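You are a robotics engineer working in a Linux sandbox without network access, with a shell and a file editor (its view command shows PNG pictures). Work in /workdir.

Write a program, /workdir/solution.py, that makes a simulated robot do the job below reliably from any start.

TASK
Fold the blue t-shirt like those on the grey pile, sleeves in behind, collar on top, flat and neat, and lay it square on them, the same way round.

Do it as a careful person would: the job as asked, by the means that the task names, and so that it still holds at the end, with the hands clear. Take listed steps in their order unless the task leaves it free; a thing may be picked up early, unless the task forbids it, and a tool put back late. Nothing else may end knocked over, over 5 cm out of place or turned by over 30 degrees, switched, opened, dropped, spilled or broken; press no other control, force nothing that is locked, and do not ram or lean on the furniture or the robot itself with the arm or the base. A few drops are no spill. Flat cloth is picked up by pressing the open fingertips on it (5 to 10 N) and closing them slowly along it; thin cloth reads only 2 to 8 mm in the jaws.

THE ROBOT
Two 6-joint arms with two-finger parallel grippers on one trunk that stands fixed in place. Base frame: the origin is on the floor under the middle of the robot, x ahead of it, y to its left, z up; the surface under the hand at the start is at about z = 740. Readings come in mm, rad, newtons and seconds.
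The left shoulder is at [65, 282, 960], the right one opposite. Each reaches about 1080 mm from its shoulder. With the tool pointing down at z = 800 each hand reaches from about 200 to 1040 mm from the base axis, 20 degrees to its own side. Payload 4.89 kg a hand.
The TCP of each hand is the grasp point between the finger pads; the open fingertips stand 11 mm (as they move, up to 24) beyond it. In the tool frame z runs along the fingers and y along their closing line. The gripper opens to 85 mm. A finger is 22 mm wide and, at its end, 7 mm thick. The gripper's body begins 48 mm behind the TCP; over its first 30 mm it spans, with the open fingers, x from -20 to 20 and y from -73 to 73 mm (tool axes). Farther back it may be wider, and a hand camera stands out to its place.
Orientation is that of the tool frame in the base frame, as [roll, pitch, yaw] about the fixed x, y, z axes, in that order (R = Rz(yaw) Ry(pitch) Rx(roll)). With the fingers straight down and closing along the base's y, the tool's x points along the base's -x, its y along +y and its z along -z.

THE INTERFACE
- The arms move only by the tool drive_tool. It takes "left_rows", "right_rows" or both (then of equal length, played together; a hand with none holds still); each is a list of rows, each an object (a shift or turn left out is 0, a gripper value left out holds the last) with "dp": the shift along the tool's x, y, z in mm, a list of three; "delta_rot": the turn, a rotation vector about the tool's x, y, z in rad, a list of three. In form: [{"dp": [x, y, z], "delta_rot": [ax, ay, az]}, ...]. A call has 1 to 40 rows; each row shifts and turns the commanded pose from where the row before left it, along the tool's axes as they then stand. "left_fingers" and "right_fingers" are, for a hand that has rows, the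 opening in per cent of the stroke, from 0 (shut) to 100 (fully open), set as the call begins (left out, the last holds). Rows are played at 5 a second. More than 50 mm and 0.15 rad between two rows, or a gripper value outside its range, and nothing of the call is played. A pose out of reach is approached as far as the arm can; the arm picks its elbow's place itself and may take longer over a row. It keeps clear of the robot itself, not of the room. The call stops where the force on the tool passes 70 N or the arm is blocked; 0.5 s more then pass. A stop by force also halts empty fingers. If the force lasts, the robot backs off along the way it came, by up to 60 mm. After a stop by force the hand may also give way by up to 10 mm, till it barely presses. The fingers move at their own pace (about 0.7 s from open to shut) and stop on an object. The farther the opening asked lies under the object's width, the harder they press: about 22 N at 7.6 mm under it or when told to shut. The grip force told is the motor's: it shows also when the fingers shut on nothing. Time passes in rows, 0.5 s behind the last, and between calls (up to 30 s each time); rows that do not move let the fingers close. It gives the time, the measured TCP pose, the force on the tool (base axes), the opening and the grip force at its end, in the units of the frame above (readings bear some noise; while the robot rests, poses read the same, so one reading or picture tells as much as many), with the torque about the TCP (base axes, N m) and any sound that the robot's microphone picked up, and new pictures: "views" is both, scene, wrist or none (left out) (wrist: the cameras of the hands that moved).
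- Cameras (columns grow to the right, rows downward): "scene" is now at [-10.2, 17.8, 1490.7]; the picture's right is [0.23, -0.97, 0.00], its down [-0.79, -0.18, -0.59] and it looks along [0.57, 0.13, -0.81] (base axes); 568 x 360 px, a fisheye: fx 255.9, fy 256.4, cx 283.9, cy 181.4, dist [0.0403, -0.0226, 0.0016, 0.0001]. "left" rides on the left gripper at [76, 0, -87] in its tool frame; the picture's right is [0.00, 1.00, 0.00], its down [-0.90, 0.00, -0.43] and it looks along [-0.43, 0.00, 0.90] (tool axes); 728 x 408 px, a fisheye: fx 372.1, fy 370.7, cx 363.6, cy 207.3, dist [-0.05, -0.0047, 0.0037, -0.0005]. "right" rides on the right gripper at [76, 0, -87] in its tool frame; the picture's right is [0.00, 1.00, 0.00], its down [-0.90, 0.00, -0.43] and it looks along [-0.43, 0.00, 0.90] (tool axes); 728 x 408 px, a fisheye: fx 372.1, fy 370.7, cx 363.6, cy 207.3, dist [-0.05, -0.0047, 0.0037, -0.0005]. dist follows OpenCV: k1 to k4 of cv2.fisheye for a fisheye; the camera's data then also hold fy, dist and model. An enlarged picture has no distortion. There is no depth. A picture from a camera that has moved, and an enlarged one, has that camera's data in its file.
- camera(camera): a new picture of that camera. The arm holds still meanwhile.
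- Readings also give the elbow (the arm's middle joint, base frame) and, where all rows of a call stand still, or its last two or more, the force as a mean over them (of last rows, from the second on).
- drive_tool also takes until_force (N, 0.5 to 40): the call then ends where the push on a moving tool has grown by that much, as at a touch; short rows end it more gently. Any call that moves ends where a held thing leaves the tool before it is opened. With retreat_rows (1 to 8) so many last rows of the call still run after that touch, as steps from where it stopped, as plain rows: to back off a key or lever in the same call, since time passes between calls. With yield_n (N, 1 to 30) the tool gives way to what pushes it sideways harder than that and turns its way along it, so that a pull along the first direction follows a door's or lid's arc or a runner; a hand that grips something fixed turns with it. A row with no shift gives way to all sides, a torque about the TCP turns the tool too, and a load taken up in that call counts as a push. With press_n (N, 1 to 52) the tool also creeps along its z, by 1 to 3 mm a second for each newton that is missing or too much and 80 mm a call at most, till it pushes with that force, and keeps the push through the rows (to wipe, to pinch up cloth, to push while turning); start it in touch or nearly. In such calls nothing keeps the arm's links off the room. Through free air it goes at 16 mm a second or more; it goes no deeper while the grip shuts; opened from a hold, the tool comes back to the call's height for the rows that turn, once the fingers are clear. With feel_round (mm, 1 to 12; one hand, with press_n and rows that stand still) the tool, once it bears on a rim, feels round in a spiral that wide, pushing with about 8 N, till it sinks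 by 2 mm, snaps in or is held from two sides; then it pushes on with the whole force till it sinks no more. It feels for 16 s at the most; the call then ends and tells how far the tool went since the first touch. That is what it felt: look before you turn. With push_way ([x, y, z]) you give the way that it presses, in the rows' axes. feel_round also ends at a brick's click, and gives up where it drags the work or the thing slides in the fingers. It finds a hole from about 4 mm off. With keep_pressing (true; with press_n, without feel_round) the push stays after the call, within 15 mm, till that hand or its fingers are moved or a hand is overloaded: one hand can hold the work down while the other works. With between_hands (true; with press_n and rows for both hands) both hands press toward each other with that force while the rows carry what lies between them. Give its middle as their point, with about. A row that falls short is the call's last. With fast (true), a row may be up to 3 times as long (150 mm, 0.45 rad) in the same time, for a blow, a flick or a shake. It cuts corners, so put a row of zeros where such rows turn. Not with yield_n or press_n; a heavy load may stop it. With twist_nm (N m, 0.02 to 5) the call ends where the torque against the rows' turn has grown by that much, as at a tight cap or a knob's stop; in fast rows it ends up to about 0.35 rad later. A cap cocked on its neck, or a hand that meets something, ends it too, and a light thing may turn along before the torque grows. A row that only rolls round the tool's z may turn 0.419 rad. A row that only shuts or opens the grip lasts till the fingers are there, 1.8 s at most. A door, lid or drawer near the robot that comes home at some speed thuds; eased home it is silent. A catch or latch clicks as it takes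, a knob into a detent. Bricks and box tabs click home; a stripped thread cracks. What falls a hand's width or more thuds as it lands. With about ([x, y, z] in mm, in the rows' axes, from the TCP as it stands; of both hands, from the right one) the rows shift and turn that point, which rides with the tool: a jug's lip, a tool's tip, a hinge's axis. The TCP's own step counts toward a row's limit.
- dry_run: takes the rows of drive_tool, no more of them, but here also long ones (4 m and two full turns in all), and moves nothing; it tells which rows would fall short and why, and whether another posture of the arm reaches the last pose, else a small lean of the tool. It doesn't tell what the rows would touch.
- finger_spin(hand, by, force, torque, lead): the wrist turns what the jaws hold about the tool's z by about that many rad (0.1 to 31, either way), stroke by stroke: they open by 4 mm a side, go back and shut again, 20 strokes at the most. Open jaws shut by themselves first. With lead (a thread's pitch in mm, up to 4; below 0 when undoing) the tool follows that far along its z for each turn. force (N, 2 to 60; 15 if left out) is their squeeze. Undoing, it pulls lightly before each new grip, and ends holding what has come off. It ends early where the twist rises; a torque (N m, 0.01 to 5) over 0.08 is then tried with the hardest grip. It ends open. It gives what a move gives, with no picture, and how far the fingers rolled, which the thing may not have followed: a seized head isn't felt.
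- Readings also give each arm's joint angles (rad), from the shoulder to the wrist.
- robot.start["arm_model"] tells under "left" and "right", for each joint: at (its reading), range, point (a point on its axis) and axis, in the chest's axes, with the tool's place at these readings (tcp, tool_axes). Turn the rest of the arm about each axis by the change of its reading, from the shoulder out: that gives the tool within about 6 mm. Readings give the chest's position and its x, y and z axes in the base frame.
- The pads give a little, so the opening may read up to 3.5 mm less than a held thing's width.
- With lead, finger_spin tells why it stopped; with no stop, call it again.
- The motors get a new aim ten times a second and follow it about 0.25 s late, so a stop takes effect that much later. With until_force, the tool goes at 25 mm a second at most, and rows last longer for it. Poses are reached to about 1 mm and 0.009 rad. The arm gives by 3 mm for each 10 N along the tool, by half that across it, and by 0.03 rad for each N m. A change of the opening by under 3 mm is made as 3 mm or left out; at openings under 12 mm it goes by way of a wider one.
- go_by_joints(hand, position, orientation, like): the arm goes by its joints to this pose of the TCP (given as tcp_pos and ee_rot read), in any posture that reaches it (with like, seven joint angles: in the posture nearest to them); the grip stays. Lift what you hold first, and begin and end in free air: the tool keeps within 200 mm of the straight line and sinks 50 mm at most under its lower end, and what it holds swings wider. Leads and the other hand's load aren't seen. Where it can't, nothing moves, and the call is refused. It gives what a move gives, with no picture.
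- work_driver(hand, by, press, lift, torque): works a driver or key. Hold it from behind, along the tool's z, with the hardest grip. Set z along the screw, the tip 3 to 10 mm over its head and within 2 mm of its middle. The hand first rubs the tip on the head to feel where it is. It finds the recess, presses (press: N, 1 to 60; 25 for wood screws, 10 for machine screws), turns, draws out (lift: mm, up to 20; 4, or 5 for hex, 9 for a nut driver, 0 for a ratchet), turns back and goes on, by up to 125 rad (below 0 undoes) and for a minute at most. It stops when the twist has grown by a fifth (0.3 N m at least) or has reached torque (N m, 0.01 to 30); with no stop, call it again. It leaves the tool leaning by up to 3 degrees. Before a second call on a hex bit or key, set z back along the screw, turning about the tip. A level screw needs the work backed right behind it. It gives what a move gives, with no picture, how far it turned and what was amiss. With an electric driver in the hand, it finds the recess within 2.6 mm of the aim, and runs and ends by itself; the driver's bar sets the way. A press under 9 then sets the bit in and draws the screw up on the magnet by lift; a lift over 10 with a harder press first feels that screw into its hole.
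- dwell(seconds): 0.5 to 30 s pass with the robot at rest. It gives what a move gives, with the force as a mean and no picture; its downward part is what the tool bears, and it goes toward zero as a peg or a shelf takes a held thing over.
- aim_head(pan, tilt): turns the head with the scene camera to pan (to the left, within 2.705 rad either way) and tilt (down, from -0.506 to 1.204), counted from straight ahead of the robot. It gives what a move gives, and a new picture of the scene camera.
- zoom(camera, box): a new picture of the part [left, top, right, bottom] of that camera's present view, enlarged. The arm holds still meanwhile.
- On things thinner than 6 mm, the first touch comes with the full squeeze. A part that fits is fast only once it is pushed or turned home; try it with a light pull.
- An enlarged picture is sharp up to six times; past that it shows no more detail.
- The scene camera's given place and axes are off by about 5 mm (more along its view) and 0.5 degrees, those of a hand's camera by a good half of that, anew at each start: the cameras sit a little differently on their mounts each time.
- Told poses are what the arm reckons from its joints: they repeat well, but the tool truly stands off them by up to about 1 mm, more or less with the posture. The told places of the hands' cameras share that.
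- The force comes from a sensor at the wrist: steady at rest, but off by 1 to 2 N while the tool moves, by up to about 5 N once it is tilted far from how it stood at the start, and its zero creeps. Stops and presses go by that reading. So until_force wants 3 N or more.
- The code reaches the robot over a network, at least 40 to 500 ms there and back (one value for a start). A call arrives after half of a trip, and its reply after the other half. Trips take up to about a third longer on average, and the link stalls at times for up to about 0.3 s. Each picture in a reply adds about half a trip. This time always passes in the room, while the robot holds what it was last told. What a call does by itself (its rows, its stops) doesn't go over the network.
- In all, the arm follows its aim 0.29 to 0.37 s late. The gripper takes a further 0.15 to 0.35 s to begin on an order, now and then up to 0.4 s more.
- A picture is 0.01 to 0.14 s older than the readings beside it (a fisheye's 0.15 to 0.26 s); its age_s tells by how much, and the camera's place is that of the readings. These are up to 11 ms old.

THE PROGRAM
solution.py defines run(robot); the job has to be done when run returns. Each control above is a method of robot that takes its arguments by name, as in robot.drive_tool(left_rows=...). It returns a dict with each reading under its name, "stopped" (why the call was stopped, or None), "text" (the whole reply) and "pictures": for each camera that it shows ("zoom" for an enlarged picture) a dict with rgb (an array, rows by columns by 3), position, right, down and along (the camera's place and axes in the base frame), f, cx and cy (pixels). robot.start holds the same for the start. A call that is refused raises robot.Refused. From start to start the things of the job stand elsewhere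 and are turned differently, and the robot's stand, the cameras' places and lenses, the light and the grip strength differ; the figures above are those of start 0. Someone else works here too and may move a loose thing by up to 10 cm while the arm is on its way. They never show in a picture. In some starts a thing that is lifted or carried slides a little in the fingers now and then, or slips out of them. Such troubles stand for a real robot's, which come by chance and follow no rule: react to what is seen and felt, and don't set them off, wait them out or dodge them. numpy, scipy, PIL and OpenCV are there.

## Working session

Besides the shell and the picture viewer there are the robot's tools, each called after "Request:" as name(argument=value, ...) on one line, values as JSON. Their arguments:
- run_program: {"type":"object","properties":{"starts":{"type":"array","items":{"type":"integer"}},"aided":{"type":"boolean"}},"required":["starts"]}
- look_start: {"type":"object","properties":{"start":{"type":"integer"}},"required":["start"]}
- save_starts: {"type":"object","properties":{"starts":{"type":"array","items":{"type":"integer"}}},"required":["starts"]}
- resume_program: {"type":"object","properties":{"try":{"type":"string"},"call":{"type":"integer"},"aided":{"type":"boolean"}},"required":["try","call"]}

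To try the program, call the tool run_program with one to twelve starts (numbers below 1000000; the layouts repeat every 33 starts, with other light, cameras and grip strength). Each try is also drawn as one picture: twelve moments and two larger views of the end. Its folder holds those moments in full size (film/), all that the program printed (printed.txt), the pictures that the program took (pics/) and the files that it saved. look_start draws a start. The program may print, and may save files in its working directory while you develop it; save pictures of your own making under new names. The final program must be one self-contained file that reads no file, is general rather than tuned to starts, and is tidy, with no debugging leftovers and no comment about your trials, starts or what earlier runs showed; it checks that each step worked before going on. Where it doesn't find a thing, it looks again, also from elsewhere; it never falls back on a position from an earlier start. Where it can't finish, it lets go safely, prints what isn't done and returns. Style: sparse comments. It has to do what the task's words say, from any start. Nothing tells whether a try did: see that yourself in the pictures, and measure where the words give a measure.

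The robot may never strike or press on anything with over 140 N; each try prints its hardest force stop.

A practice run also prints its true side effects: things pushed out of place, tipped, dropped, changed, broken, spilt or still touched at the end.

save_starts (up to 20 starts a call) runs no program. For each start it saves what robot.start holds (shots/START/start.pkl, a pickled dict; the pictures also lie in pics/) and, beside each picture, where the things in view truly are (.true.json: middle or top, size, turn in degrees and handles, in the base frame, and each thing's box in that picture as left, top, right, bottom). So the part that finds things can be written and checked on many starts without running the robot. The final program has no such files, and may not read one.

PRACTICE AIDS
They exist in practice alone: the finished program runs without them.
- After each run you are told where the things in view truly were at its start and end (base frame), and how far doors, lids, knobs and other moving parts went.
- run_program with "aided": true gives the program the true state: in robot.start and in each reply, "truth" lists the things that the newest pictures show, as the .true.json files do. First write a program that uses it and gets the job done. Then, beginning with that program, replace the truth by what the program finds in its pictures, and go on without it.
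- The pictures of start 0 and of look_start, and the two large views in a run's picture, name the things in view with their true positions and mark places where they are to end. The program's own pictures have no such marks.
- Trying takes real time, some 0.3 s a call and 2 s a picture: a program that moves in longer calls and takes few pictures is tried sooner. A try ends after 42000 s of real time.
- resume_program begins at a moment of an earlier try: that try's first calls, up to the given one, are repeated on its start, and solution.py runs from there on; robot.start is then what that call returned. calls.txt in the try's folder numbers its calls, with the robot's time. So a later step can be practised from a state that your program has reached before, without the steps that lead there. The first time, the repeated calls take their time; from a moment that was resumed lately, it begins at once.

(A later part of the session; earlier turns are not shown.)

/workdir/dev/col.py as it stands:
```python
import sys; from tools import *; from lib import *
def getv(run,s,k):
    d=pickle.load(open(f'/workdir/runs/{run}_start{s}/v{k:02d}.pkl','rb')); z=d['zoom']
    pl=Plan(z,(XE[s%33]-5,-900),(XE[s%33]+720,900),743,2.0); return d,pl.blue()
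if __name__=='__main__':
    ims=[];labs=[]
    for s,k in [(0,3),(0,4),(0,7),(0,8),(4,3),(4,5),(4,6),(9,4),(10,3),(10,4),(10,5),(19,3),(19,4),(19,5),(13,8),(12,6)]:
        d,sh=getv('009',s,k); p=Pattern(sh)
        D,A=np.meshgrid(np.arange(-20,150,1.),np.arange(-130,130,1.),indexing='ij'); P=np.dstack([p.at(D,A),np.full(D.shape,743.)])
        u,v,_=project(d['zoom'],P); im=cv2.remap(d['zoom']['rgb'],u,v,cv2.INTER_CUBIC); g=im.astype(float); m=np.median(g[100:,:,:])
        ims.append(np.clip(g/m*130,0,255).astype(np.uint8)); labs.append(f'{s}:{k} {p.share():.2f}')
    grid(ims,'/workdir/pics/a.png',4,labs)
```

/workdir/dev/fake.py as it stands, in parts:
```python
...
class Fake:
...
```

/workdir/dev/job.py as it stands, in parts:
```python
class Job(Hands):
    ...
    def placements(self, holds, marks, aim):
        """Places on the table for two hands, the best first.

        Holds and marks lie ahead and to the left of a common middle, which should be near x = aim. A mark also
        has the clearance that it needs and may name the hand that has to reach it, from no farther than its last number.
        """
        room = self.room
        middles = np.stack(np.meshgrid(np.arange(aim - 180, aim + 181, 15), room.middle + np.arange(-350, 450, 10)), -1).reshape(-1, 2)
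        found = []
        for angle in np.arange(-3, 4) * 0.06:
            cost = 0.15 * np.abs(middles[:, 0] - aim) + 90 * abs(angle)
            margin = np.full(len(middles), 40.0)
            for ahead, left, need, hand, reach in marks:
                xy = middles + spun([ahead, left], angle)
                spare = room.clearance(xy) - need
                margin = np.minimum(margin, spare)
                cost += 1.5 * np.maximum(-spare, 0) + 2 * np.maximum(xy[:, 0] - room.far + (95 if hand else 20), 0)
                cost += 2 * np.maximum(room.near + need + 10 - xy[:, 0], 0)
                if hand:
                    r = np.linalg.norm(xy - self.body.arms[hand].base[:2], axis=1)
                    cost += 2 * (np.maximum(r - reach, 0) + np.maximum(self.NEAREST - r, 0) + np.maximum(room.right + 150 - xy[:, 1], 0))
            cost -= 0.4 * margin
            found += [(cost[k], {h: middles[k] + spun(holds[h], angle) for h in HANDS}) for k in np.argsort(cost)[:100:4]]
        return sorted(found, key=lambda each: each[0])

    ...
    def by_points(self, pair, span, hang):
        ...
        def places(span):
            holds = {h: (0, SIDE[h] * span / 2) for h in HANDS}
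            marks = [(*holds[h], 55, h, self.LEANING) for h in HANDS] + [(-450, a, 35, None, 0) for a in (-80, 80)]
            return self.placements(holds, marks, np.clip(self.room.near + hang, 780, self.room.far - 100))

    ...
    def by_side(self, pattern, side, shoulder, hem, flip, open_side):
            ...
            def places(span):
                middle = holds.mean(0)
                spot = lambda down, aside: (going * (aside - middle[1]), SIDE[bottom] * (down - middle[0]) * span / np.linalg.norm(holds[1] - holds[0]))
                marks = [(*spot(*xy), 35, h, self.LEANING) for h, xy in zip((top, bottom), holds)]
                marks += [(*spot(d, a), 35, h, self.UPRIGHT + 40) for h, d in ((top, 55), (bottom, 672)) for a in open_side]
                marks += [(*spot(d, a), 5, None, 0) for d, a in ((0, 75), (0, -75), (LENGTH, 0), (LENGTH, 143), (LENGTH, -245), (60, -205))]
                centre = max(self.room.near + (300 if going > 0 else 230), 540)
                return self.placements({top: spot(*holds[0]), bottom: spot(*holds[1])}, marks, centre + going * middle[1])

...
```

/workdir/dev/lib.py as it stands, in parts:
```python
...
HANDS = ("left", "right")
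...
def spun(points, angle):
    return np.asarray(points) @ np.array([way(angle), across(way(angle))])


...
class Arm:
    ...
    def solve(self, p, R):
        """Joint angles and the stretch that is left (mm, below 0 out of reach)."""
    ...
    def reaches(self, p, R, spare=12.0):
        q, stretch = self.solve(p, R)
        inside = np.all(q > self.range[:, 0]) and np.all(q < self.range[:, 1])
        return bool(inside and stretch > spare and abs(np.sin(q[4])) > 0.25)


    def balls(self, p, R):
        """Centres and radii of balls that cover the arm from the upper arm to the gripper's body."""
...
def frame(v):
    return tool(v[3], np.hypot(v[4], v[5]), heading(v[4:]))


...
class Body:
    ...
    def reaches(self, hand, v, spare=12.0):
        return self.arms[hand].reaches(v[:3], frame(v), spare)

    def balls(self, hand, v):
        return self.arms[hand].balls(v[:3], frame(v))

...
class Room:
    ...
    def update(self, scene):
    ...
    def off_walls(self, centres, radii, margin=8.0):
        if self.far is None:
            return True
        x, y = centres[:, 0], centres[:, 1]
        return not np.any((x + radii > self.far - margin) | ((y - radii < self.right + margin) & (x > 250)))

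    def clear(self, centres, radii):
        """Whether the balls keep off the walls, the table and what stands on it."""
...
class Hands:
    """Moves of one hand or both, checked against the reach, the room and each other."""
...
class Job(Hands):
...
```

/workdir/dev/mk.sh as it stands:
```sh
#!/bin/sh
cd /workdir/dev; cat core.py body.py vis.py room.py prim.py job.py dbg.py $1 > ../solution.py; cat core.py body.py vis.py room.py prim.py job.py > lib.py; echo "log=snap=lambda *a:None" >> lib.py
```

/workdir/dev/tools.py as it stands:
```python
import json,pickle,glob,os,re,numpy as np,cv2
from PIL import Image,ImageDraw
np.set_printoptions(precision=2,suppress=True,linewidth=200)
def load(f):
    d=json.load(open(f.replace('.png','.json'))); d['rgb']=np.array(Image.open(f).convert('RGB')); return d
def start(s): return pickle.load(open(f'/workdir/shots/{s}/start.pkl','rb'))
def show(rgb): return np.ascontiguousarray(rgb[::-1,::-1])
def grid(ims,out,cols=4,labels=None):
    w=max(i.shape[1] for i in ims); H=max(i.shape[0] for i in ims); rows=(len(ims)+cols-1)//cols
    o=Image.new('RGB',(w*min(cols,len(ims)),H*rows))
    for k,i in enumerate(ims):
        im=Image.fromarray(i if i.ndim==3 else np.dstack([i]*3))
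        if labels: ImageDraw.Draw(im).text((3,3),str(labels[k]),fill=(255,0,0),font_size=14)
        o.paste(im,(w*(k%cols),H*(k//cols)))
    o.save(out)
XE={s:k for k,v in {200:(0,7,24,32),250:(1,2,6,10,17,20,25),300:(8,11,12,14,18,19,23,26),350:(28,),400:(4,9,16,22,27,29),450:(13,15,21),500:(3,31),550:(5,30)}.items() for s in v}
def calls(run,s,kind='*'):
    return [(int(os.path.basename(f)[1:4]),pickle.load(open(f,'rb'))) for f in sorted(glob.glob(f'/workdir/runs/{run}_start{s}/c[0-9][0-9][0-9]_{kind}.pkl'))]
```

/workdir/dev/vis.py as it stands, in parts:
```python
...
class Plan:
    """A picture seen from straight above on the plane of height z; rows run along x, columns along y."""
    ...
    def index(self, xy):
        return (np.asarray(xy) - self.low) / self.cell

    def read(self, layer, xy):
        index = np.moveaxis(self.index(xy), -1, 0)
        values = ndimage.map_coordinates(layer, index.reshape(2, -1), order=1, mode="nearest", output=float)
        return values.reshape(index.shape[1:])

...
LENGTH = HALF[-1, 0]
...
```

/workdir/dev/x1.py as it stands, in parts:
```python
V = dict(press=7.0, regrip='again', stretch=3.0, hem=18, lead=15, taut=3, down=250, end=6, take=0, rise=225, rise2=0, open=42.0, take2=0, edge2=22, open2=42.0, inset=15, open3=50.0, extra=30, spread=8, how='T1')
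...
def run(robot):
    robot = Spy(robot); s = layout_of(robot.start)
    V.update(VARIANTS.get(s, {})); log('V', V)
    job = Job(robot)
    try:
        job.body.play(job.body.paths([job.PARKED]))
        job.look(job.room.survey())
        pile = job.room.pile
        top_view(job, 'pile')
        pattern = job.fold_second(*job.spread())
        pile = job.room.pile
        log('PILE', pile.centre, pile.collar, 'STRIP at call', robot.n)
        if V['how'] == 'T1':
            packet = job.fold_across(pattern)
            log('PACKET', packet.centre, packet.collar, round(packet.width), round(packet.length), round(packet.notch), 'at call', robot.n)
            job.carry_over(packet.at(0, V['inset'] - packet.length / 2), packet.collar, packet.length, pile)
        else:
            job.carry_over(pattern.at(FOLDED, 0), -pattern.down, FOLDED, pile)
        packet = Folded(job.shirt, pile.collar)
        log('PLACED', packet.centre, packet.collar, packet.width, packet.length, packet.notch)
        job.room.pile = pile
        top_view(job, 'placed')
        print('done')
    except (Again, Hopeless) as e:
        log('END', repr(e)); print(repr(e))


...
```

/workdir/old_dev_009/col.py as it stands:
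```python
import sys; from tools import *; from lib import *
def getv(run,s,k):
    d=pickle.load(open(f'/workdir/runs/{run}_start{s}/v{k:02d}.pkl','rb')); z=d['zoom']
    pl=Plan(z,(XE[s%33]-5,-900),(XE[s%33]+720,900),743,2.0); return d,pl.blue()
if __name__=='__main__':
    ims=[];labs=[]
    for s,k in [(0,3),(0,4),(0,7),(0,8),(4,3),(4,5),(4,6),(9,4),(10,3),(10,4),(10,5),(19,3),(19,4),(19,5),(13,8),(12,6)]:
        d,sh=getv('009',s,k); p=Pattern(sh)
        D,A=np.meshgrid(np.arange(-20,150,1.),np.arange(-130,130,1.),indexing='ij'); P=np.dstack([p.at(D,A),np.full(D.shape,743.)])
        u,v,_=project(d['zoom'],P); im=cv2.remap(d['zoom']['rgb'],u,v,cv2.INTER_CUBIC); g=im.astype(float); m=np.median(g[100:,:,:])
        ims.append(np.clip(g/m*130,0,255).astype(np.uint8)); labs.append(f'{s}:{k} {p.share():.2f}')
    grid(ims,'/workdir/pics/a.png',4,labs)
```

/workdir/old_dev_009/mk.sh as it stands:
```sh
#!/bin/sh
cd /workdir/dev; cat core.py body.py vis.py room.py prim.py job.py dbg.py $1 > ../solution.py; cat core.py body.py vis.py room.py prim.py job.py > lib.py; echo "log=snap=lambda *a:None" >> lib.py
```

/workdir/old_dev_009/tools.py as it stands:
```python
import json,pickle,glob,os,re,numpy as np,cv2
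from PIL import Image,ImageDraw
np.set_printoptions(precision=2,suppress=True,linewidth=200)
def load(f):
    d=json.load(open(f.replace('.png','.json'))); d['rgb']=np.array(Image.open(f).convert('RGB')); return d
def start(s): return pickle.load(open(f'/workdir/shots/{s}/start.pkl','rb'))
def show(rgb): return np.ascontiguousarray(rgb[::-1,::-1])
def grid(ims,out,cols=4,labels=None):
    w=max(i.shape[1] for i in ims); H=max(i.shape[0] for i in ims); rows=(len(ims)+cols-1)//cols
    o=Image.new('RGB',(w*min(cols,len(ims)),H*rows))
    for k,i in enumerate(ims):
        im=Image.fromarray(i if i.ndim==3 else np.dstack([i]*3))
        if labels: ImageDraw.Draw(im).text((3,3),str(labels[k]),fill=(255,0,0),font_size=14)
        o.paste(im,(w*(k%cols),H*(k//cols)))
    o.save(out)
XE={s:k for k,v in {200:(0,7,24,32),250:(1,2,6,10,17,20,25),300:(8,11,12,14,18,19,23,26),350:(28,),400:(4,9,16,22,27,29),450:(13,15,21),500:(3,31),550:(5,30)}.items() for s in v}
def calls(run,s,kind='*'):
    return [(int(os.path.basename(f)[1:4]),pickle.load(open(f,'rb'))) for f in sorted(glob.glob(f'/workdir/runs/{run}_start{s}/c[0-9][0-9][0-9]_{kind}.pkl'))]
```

```bash
cd /workdir/dev; sed -i "s/            job.carry_over(pattern.at(FOLDED, 0)/            job.doubts = 1; job.carry_over(pattern.at(FOLDED, 0)/" x1.py; sh mk.sh x1.py; for s in 9 2; do python3 fake.py $s >/dev/null; grep -v '^#\|^    left\|^    right\|^    T\|^    !\|^V\|^SNAP\|tip\|reg' /tmp/fake/log.txt | cut -c1-150 | tail -9; done; python3 -c "
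from tools import *
grid([np.array(Image.open('/tmp/fake/v05.png'))],'/workdir/pics/a.png')"
```

```text
   widths 1 [273 293   0   0   0 273 277 252 251 250 250 249 248 247 246   0] True
   widths -1 [193 197 201 202 206 209 211 214 218 219 223 227 228 232 236 237] False
   side 1 flip False top right going -1.0 [[59.0, 143.0], [672.0, 143.0]]
   lay -1.0 42 [480.08 149.09] [ 553.92 -463.27] back 523 lean 0.9 1.1 0.0 0.6 0.0 0.5
   lay -1.0 32 [498.53 160.41] [ 535.47 -454.59] back 373 lean 0.5 1.1 0.0 0.5 0.0 0.4
   merit 0.68 area 279
   widths 1 [151 152 152 152 152 151 152 151 151 148 148 148 148 148 148 148] False
   widths -1 [272 333 366 361 341 321 302 252 251 251 250 249 248 248 247 247] True
END Again('the fold is out of reach')
   widths 1 [190 193 197 199 202 206 210 212 215 219 222 225 228 231 235 239] False
   widths -1 [271 333 333   0 323 321 303 252 251 250 249 249 248 247 246 245] True
   side -1 flip False top left going -1.0 [[58.0, 143.0], [672.0, 143.0]]
   lay -1.0 41 [453.47 159.05] [ 490.53 -457.94] back 433 lean 0.6 1.2 0.0 0.5 0.0 0.3
   lay -1.0 41 [453.48 158.93] [ 490.52 -457.82] back 403 lean 0.5 1.1 0.0 0.5 0.0 0.3
   merit 0.68 area 279
   widths 1 [273 334 369 364 343 322 302 251 251 250 250 249 249 248 247 247] True
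   widths -1 [148 148 148 148 148 148 148 151 151 152 151 152 152 152 152 151] False
END Again('the fold is out of reach')
```

```bash
cd /workdir/dev; cat > /tmp/d5.py <<'E'
import sys; sys.argv=['x']; sys.path.insert(0,'/workdir/dev')
from fake import *
for n in range(33):
    th=[]
    for f in glob.glob(f'/workdir/shots/{n}/pics/*.true.json'): th+=json.load(open(f))['things']
    F=Fake(n); x,y,a=F.pile; P=spun(np.array([[143,186],[143,-186],[-143,186],[-143,-186.]]),np.radians(a))+[x,y]; L=P[np.argsort(-P[:,1])[:2]]; L=L[np.argsort(L[:,0])]
    tub=[t for t in th if 'tub' in t['name']]; t=tub[0] if tub else None
    print(n,F.xe,F.tc,'pile left edge',(L-[F.xe,0]).round().astype(int).tolist(),'gap',int(F.tc+640-130-L[:,1].max()), '' if t is None else (t['centre'][0]-F.xe,t['centre'][1]-F.tc,t['yaw'],t.get('size')))
E
python3 /tmp/d5.py | cut -c1-130
```

```text
0 200 0 pile left edge [[117, -296], [482, -367]] gap 806 
1 250 -450 pile left edge [[64, -780], [434, -741]] gap 801 
2 250 50 pile left edge [[142, -128], [513, -148]] gap 688 (435.0, 640.0, -4.0, [330.0, 260.0, 70.0])
3 500 100 pile left edge [[72, -94], [444, -81]] gap 690 
4 400 0 pile left edge [[80, -218], [451, -224]] gap 727 
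5 550 -100 pile left edge [[129, -401], [500, -407]] gap 810 
6 250 0 pile left edge [[62, -250], [433, -217]] gap 727 
7 200 0 pile left edge [[133, -281], [504, -261]] gap 771 
8 300 0 pile left edge [[27, -287], [398, -281]] gap 790 
9 400 0 pile left edge [[113, -114], [469, -223]] gap 623 
10 250 0 pile left edge [[47, -320], [419, -333]] gap 829 
11 300 0 pile left edge [[150, -160], [516, -224]] gap 669 (435.0, 640.0, -4.0, [330.0, 260.0, 70.0])
12 300 0 pile left edge [[104, -208], [468, -286]] gap 718 
13 450 0 pile left edge [[105, -309], [477, -296]] gap 805 
14 300 0 pile left edge [[69, -239], [439, -200]] gap 710 
15 450 0 pile left edge [[60, -271], [431, -265]] gap 774 
16 400 0 pile left edge [[34, -324], [381, -191]] gap 700 
17 250 0 pile left edge [[142, -292], [514, -305]] gap 801 
18 300 0 pile left edge [[98, -181], [468, -220]] gap 691 (435.0, 640.0, -4.0, [330.0, 260.0, 70.0])
19 300 0 pile left edge [[112, -255], [483, -235]] gap 745 
20 250 0 pile left edge [[128, -338], [496, -287]] gap 796 
21 450 0 pile left edge [[97, -386], [465, -335]] gap 844 
22 400 0 pile left edge [[40, -164], [412, -151]] gap 660 
23 300 0 pile left edge [[108, -189], [480, -189]] gap 699 
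24 200 100 pile left edge [[32, -86], [404, -99]] gap 695 (435.0, 640.0, -4.0, [330.0, 260.0, 70.0])
25 250 150 pile left edge [[145, -53], [517, -79]] gap 713 
26 300 0 pile left edge [[134, -140], [498, -218]] gap 650 
27 400 0 pile left edge [[167, -178], [523, -287]] gap 687 
28 350 0 pile left edge [[64, -434], [409, -295]] gap 804 
29 400 0 pile left edge [[146, -185], [502, -294]] gap 694 
30 550 150 pile left edge [[145, -50], [511, -114]] gap 709 
31 500 -300 pile left edge [[42, -541], [408, -477]] gap 686 
32 200 0 pile left edge [[121, -215], [483, -131]] gap 640 (435.0, 640.0, -4.0, [330.0, 260.0, 70.0])
```

```bash
cd /workdir/dev; cat > /tmp/d6.py <<'E'
import sys; sys.path.insert(0,'/workdir/dev')
from col import *
ims=[]
for s,k in ((2,1),(9,1),(13,1),(0,1)):
    d=pickle.load(open(f'/workdir/runs/009_start{s}/v{k:02d}.pkl','rb')); xe=XE[s]; tc={2:50}.get(s,0)
    for z in (810,740):
        pl=Plan(d['scene'],(xe+100,tc+350),(xe+720,tc+850),z,2.0); im=pl.rgb.copy()
        m=(ndimage.uniform_filter(pl.tint,5)<-0.036); e=m^ndimage.binary_erosion(m); im[e]=(255,0,0)
        P=spun(np.array([[165,130],[165,-130],[-165,-130],[-165,130.]]),np.radians(-4))+[xe+435,tc+640]
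        cv2.polylines(im,[pl.index(P)[:,::-1].round().astype(np.int32)],True,(0,200,0)); ims.append(show(im))
grid(ims,'/workdir/pics/a.png',4)
E
rm -f ../pics/a.png; python3 /tmp/d6.py
```

```text
(no output)
```

View /workdir/pics/a.png

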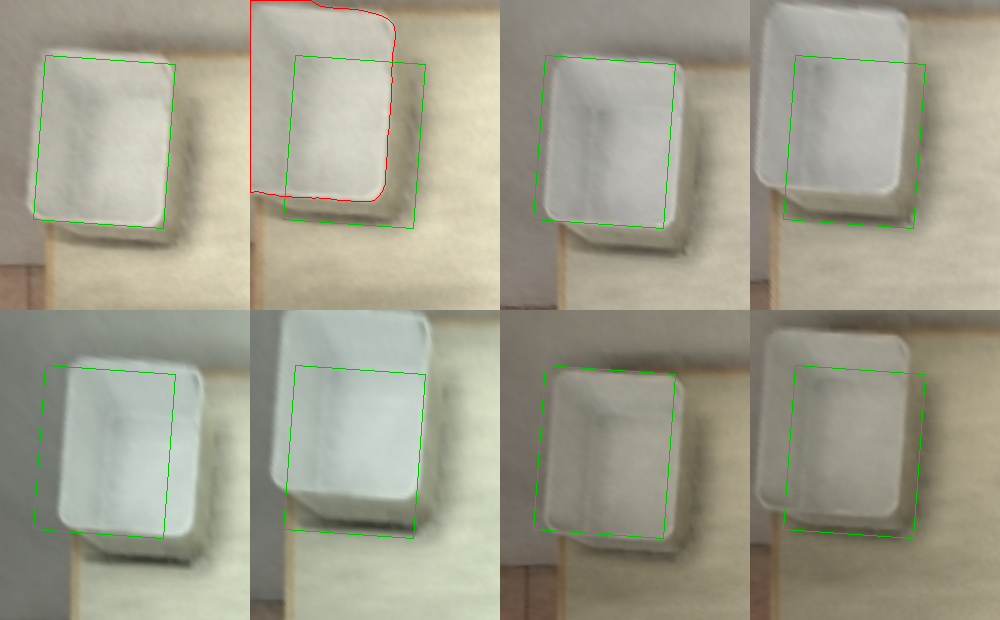

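```bash
cd /workdir/dev; python3 - <<'E'
s=open('job.py').read()
s=s.replace("""marks = [(*spot(*xy), 35, h, self.LEANING) for h, xy in zip((top, bottom), holds)]
                marks += [(*spot(d, a), 35, h, self.UPRIGHT + 40) for h, d in ((top, 55), (bottom, 672)) for a in open_side]
                marks += [(*spot(d, a), 5, None, 0) for d, a in ((0, 75), (0, -75), (LENGTH, 0), (LENGTH, 143), (LENGTH, -245), (60, -205))]
""","""marks = [(*spot(*xy), 32, h, self.LEANING) for h, xy in zip((top, bottom), holds)]
                marks += [(*spot(d, a), 32, h, self.UPRIGHT + 40) for h, d in ((top, 55), (bottom, 672)) for a in open_side]
                marks += [(*spot(d, a), 3, None, 0) for d, a in ((0, 75), (0, -75), (LENGTH, 143), (LENGTH, -220), *product((200, 450, LENGTH), (-100, 60)))]
""")
s=s.replace("marks = [(*holds[h], 55, h, self.LEANING) for h in HANDS] + [(-450, a, 35, None, 0) for a in (-80, 80)]",
"marks = [(*holds[h], 50, h, self.LEANING) for h in HANDS]\n            marks += [(-back, a, 20, None, 0) for back, wide in ((0, 150), (220, 250), (450, 130)) for a in (-wide, wide)]")
s=s.replace("cost += 2 * np.maximum(room.near + need + 10 - xy[:, 0], 0)","cost += 2 * np.maximum(room.near + need + 15 - xy[:, 0], 0)")
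open('job.py','w').write(s)
E
sh mk.sh x1.py; python3 fake.py | cut -c1-200
```

```text
0 200 lfffspp done clock 140.0 cpu 3 0 
e "/workdir/solution.py", line 1190, in run
    log('PILE', pile.centre, pile.collar, 'STRIP at call', robot.n)
                ^^^^^^^^^^^
AttributeError: 'NoneType' object has no attribute 'centre'

1 250 lfffs  clock 92.4 cpu 2 0 
2 250 lfffspp done clock 147.1 cpu 3 0 
3 500 lfffspp done clock 140.5 cpu 3 0 
4 400 lfffspp done clock 137.9 cpu 3 0 
5 550 llllllll Hopeless('the shirt could not be spread flat') clock 145.6 cpu 12 7 ['relined']
6 250 lfffspp done clock 146.5 cpu 2 0 
7 200 lfffspp done clock 137.3 cpu 3 0 
8 300 lfffsp done clock 122.4 cpu 2 0 
9 400 lfff Again('the fold is out of reach') clock 78.5 cpu 2 0 
10 250 lfffspp done clock 146.3 cpu 2 0 
11 300 lfffspp done clock 138.1 cpu 3 0 
12 300 lfffspp done clock 140.6 cpu 3 0 
13 450 lfffsp done clock 126.7 cpu 2 0 
14 300 lfffspp done clock 139.8 cpu 2 0 
15 450 lfffspp done clock 139.5 cpu 2 0 
16 400 lfffspp done clock 137.9 cpu 2 0 
17 250 lfffspp done clock 137.3 cpu 3 0 
18 300 lfffspp done clock 140.6 cpu 3 0 
19 300 lfffspp done clock 139.3 cpu 3 0 
20 250 lfffspp done clock 140.6 cpu 3 0 
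21 450 lfffspp done clock 140.3 cpu 3 0 
22 400 lfff Again('the fold is out of reach') clock 78.7 cpu 3 0 
23 300 lfff Again('the fold is out of reach') clock 77.7 cpu 3 0 
24 200 lfffspp done clock 138.1 cpu 3 0 
25 250 lfffspp done clock 140.2 cpu 3 0 
26 300 lfff Again('the fold is out of reach') clock 78.9 cpu 3 0 
27 400 lfffspp done clock 138.9 cpu 5 0 
28 350 lfffspp done clock 139.3 cpu 3 0 
29 400 lfff Again('the fold is out of reach') clock 78.5 cpu 3 0 
30 550 llllllll Hopeless('the shirt could not be spread flat') clock 139.2 cpu 12 7 ['relined']
31 500 lfffspp done clock 139.9 cpu 3 0 
32 200 lffffspp done clock 159.9 cpu 4 0 
```

```bash
cd /workdir/dev; for s in 9 22 23 29 5; do python3 fake.py $s >/dev/null; echo == $s; grep  'lay \|side' /tmp/fake/log.txt | cut -c1-150 | tail -3; done; python3 fake.py 9 > /dev/null; python3 - <<'E'
from tools import *
import lib
d=pickle.load(open('/tmp/fake/v05.pkl','rb')); pl=lib.Plan(d['scene'],(350,-700),(1150,850),743,2.0); Image.fromarray(show(pl.rgb)).save('/workdir/pics/a.png')
E
```

```text
== 9
   side 1 flip False top right going -1.0 [[57.0, 143.0], [672.0, 143.0]]
   lay -1.0 122 [557.4  517.37] [446.6  -91.55] back 523 lean 1.1 0.8 0.0 0.0 0.0 0.0
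   lay -1.0 113 [557.16 516.04] [446.84 -90.22] back 523 lean 1.1 0.8 0.0 0.0 0.0 0.0
== 22
   side -1 flip False top left going -1.0 [[58.0, 143.0], [672.0, 143.0]]
   lay -1.0 116 [442.   486.15] [ 442.   -131.79] back 583 lean 0.9 1.1 0.0 0.0 0.0 0.0
   lay -1.0 113 [442.   485.46] [ 442.  -131.1] back 583 lean 0.9 1.1 0.0 0.0 0.0 0.0
== 23
   side -1 flip False top right going 1.0 [[58.0, 143.0], [672.0, 143.0]]
   lay 1.0 114 [802.28 443.37] [ 691.72 -164.23] back 497 lean 0.0 0.0 0.0 0.0 0.1 0.0
   lay 1.0 111 [802.2 442.9] [ 691.8  -163.77] back 497 lean 0.0 0.0 0.0 0.0 0.1 0.0
== 29
   side 1 flip False top right going -1.0 [[58.0, 143.0], [672.0, 143.0]]
   lay -1.0 11 [523.97 487.5 ] [ 450.03 -125.67] back 553 lean 1.1 0.9 0.0 0.0 0.0 0.0
   lay -1.0 11 [523.94 487.28] [ 450.06 -125.45] back 553 lean 1.1 0.9 0.0 0.0 0.0 0.0
== 5
```

View /workdir/pics/a.png

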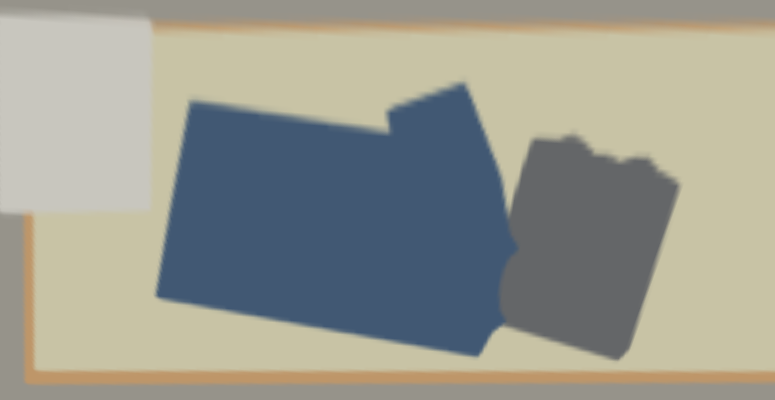

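```bash
cd /workdir/dev; cat > why.py <<'E'
import sys; A=sys.argv[1:]; sys.argv=['x']; sys.path.insert(0,'/workdir/dev')
from fake import *
import collections
C=collections.Counter(); of=S.Hands.fits; oa=S.Hands.apart; osn=S.snap
def fits(self,hand,v,spare=12.):
    r=of(self,hand,v,spare)
    if not r:
        c,rad=self.body.balls(hand,v); q,st=self.body.arms[hand].solve(v[:3],S.frame(v)); rg=self.body.arms[hand].range
        why='stretch' if st<=spare else f'joint{np.flatnonzero((q<=rg[:,0])|(q>=rg[:,1]))}' if not self.body.reaches(hand,v,spare) else 'wall' if not self.room.off_walls(c,rad,18.) else 'table' if (c[:,2]-rad).min()<742 else 'things'
        C[(hand,why,int(v[0]//100*100),int(v[1]//100*100),int(v[2]//100*100))]+=1
    return r
def apart(self,p,by=12.):
    r=oa(self,p,by)
    if not r: C[('gap',*[int(x//100*100) for v in p.values() for x in v[:3]])]+=1
    return r
S.Hands.fits=fits; S.Hands.apart=apart
def snap(job,name,*a):
    if name=='look' and F.path.count('l')<2: C.clear()
    osn(job,name,*a)
S.snap=snap
V0=dict(S.V)
for n in A:
    C.clear(); F=Fake(int(n)); S.V.update(V0); S.V['spread']=min(S.V['spread'],6); S.Job.shows_front=lambda self,p:F.front
    try: S.run(F)
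    except Exception as e: print(repr(e))
    print('==',n,F.path,*[f'{v}{k}' for k,v in C.most_common(7)])
E
python3 why.py 9 22 23 29 5 30 | cut -c1-420
```

```text
Again('the fold is out of reach')
== 9 lfff 94('left', 'things', 800, 400, 700) 26('right', 'stretch', 800, 400, 700) 18('left', 'things', 700, 400, 700) 12('left', 'table', 700, 400, 700) 12('left', 'stretch', 800, 400, 700) 8('left', 'stretch', 700, -200, 700) 5('right', 'things', 700, -200, 700)
Again('the fold is out of reach')
== 22 lfff 8('left', 'stretch', 700, -200, 700) 5('right', 'things', 700, -200, 700)
Again('the fold is out of reach')
== 23 lfff 120('gap', 400, -200, 700, 500, 400, 700) 58('left', 'things', 500, 400, 700) 12('right', 'stretch', 500, 400, 700) 8('left', 'things', 500, 500, 700) 8('right', 'stretch', 500, 500, 700) 1('right', 'things', 400, -200, 700)
Again('the fold is out of reach')
== 29 lfff 48('left', 'things', 700, 400, 700) 26('right', 'stretch', 800, 400, 700) 14('left', 'things', 800, 400, 700) 10('left', 'stretch', 700, -200, 700)
Hopeless('the shirt could not be spread flat')
== 5 llllll 5325('right', 'stretch', 1000, -500, 700) 2894('left', 'stretch', 1000, 300, 700) 2280('right', 'things', 1000, -500, 700) 2160('right', 'table', 1000, -500, 700) 1605('right', 'stretch', 1100, -500, 700) 1073('left', 'things', 900, 300, 700) 1024('left', 'things', 1000, 300, 700)
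Hopeless('the shirt could not be spread flat')
== 30 llllll 3930('right', 'wall', 900, -500, 800) 2175('right', 'stretch', 1000, -300, 700) 1845('right', 'stretch', 900, -500, 800) 1695('right', 'stretch', 1000, -200, 700) 1035('left', 'stretch', 1000, 500, 700) 855('right', 'things', 1000, -300, 700) 825('right', 'wall', 900, -600, 800)
```

```bash
cd /workdir/dev && wc -l *.py && cat core.py body.py
```

```text
   103 body.py
    42 chain.py
    12 col.py
   121 core.py
    44 dbg.py
    23 e2.py
    64 e3.py
    11 e4.py
    25 e5.py
   112 fake.py
    11 grip.py
   330 job.py
  1109 lib.py
    13 mont.py
    13 plans.py
   177 prim.py
   103 room.py
    15 seq.py
    18 tools.py
   274 vis.py
    26 why.py
    57 x1.py
  2703 total
from collections import namedtuple
from itertools import islice, product

import cv2
import numpy as np
from scipy import ndimage, spatial
from scipy.spatial.transform import Rotation

HANDS = ("left", "right")
SIDE = {"left": 1.0, "right": -1.0}
UP = np.array([0.0, 0.0, 1.0])
TABLE, PILE_TOP, TUB_TOP = 740.0, 779.0, 815.0
WIDTH, FOLDED = 286.0, 372.0


def unit(v):
    v = np.asarray(v, float)
    return v / max(np.linalg.norm(v), 1e-9)


def heading(v):
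    return float(np.arctan2(v[1], v[0]))


def way(angle):
    return np.array([np.cos(angle), np.sin(angle)])


def across(v):
    return np.array([-v[1], v[0]])


def spun(points, angle):
    return np.asarray(points) @ np.array([way(angle), across(way(angle))])


def wrap(angle):
    return (angle + np.pi) % (2 * np.pi) - np.pi


def at(xy, z):
    return np.array([xy[0], xy[1], z], float)


def turn(vector):
    return cv2.Rodrigues(np.asarray(vector, float))[0]


def turn_between(a, b):
    return Rotation.from_matrix(a.T @ b).as_rotvec()


def other(hand):
    return "right" if hand == "left" else "left"


def tool(yaw, lean=0.0, toward=0.0):
    """Fingers down, closing across the heading yaw, then leant so that they point to the heading toward."""
    upright = turn(UP * yaw) @ np.diag([-1.0, 1.0, -1.0])
    return turn(at(way(toward - np.pi / 2), 0) * lean) @ upright


class Arm:
    """Closed-form kinematics of one arm, elbow up."""

    UPPER, FORE, OFFSET, WRIST, HAND = 425.0, 392.2, 134.0, 100.0, 242.0

    def __init__(self, hand, start):
        model = start["arm_model"][hand]
        self.side = SIDE[hand]
        self.base = np.array(model["point"][0]) + np.array(start["chest position"])
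        self.range = np.array(model["range"])[[0, 1, 3, 4, 5, 6]] + [0.08, -0.08]
        # Folded any tighter, the arm meets its own base.
        self.range[1, 0], self.range[2, 1] = -0.75, 2.68

    def bearing(self, p):
        d = np.asarray(p)[:2] - self.base[:2]
        return heading(d) + self.side * np.arcsin(min(1.0, self.OFFSET / np.linalg.norm(d)))

    def solve(self, p, R):
        """Joint angles and the stretch that is left (mm, below 0 out of reach)."""
        z = R[:, 2]
        wrist = p - self.HAND * z
        psi = self.bearing(wrist)
        e, n = at(way(psi), 0), at(way(psi + np.pi / 2), 0)
        a = unit(np.cross(z, n))
        phi = np.arctan2(-a[2], a @ e)
        v = wrist - self.WRIST * a - self.base
        r, h = v @ e, v[2]
        span = np.hypot(r, h)
        c = (span**2 - self.UPPER**2 - self.FORE**2) / (2 * self.UPPER * self.FORE)
        elbow = np.arccos(np.clip(c, -1, 1))
        shoulder = np.arctan2(r, h) - np.arctan2(self.FORE * np.sin(elbow), self.UPPER + self.FORE * np.cos(elbow))
        swing = np.arccos(np.clip(-self.side * (z @ n), -1, 1))
        roll = self.side * np.arctan2(np.cross(a, -R[:, 0]) @ -z, a @ -R[:, 0])
        q = np.array([-self.side * psi, shoulder, elbow, shoulder + elbow - phi, swing, roll])
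        return q, self.UPPER + self.FORE - span

    def reaches(self, p, R, spare=12.0):
        q, stretch = self.solve(p, R)
        inside = np.all(q > self.range[:, 0]) and np.all(q < self.range[:, 1])
        return bool(inside and stretch > spare and abs(np.sin(q[4])) > 0.25)


    def balls(self, p, R):
        """Centres and radii of balls that cover the arm from the upper arm to the gripper's body."""
        q, _ = self.solve(p, R)
        psi = -self.side * q[0]
        e, inward = at(way(psi), 0), -self.side * at(way(psi + np.pi / 2), 0)
        elbow = self.base + self.UPPER * (np.sin(q[1]) * e + np.cos(q[1]) * UP)
        wrist = p - self.HAND * R[:, 2]
        a = unit(np.cross(R[:, 2], -self.side * inward))
        knuckle = wrist - self.WRIST * a
        fore = knuckle - self.OFFSET * inward
        links = [(self.base, self.base + 160 * inward, 70), (self.base + 138 * inward, elbow + 138 * inward, 48),
                 (elbow - 10 * inward, elbow + 160 * inward, 66),
                 (elbow, fore, 44), (fore - 20 * inward, knuckle, 46), (knuckle - 25 * a, wrist, 46),
                 (wrist - 25 * R[:, 2], p - 125 * R[:, 2], 46), (p + R @ [0, -20, -85], p + R @ [0, 20, -85], 42),
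                 (p + R @ [76, -8, -105], p + R @ [76, 8, -105], 32), (p + R @ [0, -36, -36], p + R @ [0, 36, -36], 19)]
        steps = [np.linspace(a, b, 2 + int(np.linalg.norm(b - a) / 45)) for a, b, _ in links]
        return np.vstack(steps), np.concatenate([np.full(len(s), link[2]) for s, link in zip(steps, links)])


def pose(p, yaw, lean=0.0, toward=0.0):
    """A hand's pose as x, y, z, yaw and the lean vector, which blend linearly along a path."""
    return np.array([p[0], p[1], p[2], yaw, *(lean * way(toward))], float)


def frame(v):
    return tool(v[3], np.hypot(v[4], v[5]), heading(v[4:]))


def tip_length(opening):
    """How far the fingertips stand beyond the TCP."""
    return 57.0 * np.cos(np.arcsin(opening / 114.0 - 0.1045)) - 32.7


def tipped(tip, yaw, lean=0.0, toward=0.0, opening=5.0):
    """The pose that has the fingertips at tip."""
    v = pose(tip, yaw, lean, toward)
    v[:3] -= tip_length(opening) * frame(v)[:, 2]
    return v


def raised(poses, by):
    return {h: v + [0, 0, by, 0, 0, 0] for h, v in poses.items()}


class Body:
    def __init__(self, robot):
        self.robot = robot
        self.state = robot.start
        self.arms = {h: Arm(h, robot.start) for h in HANDS}
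        self.now = {h: self.measured(h, 0.0) for h in HANDS}

    def read(self, hand, name):
        return np.array(self.state[f"{hand}_{name}"], float)

    def measured(self, hand, near_yaw):
        R = Rotation.from_euler("xyz", self.read(hand, "ee_rot")).as_matrix()
        lean, toward = np.arccos(np.clip(-R[2, 2], -1, 1)), heading(R[:, 2])
        rest = R @ tool(0.0, lean, toward).T
        yaw = Rotation.from_matrix(rest).as_rotvec() @ -R[:, 2]
        return pose(self.read(hand, "tcp_pos"), near_yaw + wrap(yaw - near_yaw), lean, toward)

    def reaches(self, hand, v, spare=12.0):
        return self.arms[hand].reaches(v[:3], frame(v), spare)

    def balls(self, hand, v):
        return self.arms[hand].balls(v[:3], frame(v))

    def gap(self, poses):
        (a, ra), (b, rb) = (self.balls(h, poses[h]) for h in HANDS)
        return float(np.min(spatial.distance.cdist(a, b) - ra[:, None] - rb))

    def tip(self, hand):
        return self.now[hand][:3] + tip_length(5.0) * frame(self.now[hand])[:, 2]

    def rows(self, hand, path):
        p = self.read(hand, "tcp_pos")
        R = Rotation.from_euler("xyz", self.read(hand, "ee_rot")).as_matrix()
        rows = []
        for v in path:
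            R1 = frame(v)
            rows.append({"dp": (R.T @ (v[:3] - p)).tolist(), "delta_rot": turn_between(R, R1).tolist()})
            p, R = v[:3], R1
        return rows

    def play(self, paths, **options):
        """Runs one pose a row; returns whether all rows were played."""
        count = len(next(iter(paths.values())))
        for first in range(0, count, 40):
            rows = {h + "_rows": self.rows(h, path[first:first + 40]) for h, path in paths.items()}
            fast = any(np.linalg.norm(r["dp"]) > 49 or np.linalg.norm(r["delta_rot"]) > 0.148
                       for each in rows.values() for r in each)
            extra = dict(options, fast=True) if fast else dict(options)
            if first + 40 < count:
                extra.pop("views", None)
            self.state = self.robot.drive_tool(**rows, **extra)
            for h, path in paths.items():
                aim = path[min(first + 40, count) - 1]
                seen = self.measured(h, aim[3])
                self.now[h] = aim.copy() if np.linalg.norm(seen[:3] - aim[:3]) < 3 else seen
            if self.state["stopped"]:
                return False
        return True

    def paths(self, legs, start=None):
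        """Each leg maps hands to poses and may set its own speed (mm/s) or number of rows."""
        hands = [h for h in HANDS if any(h in leg for leg in legs)]
        last = {h: (start or self.now)[h] for h in hands}
        paths = {h: [] for h in hands}
        for leg in legs:
            step = leg.get("speed", 600) / 5
            goal = {h: np.asarray(leg.get(h, last[h]), float) for h in hands}
            count = leg.get("rows", 1)
            for h in hands:
                d = goal[h] - last[h]
                swing = (abs(d[3]) + np.hypot(d[4], d[5])) / np.clip(step / 300, 0.13, 0.4)
                count = max(count, int(np.ceil(max(np.linalg.norm(d[:3]) / step, swing))))
            for h in hands:
                paths[h] += [last[h] + (goal[h] - last[h]) * (i + 1) / count for i in range(count)]
            last = goal
        return paths
```

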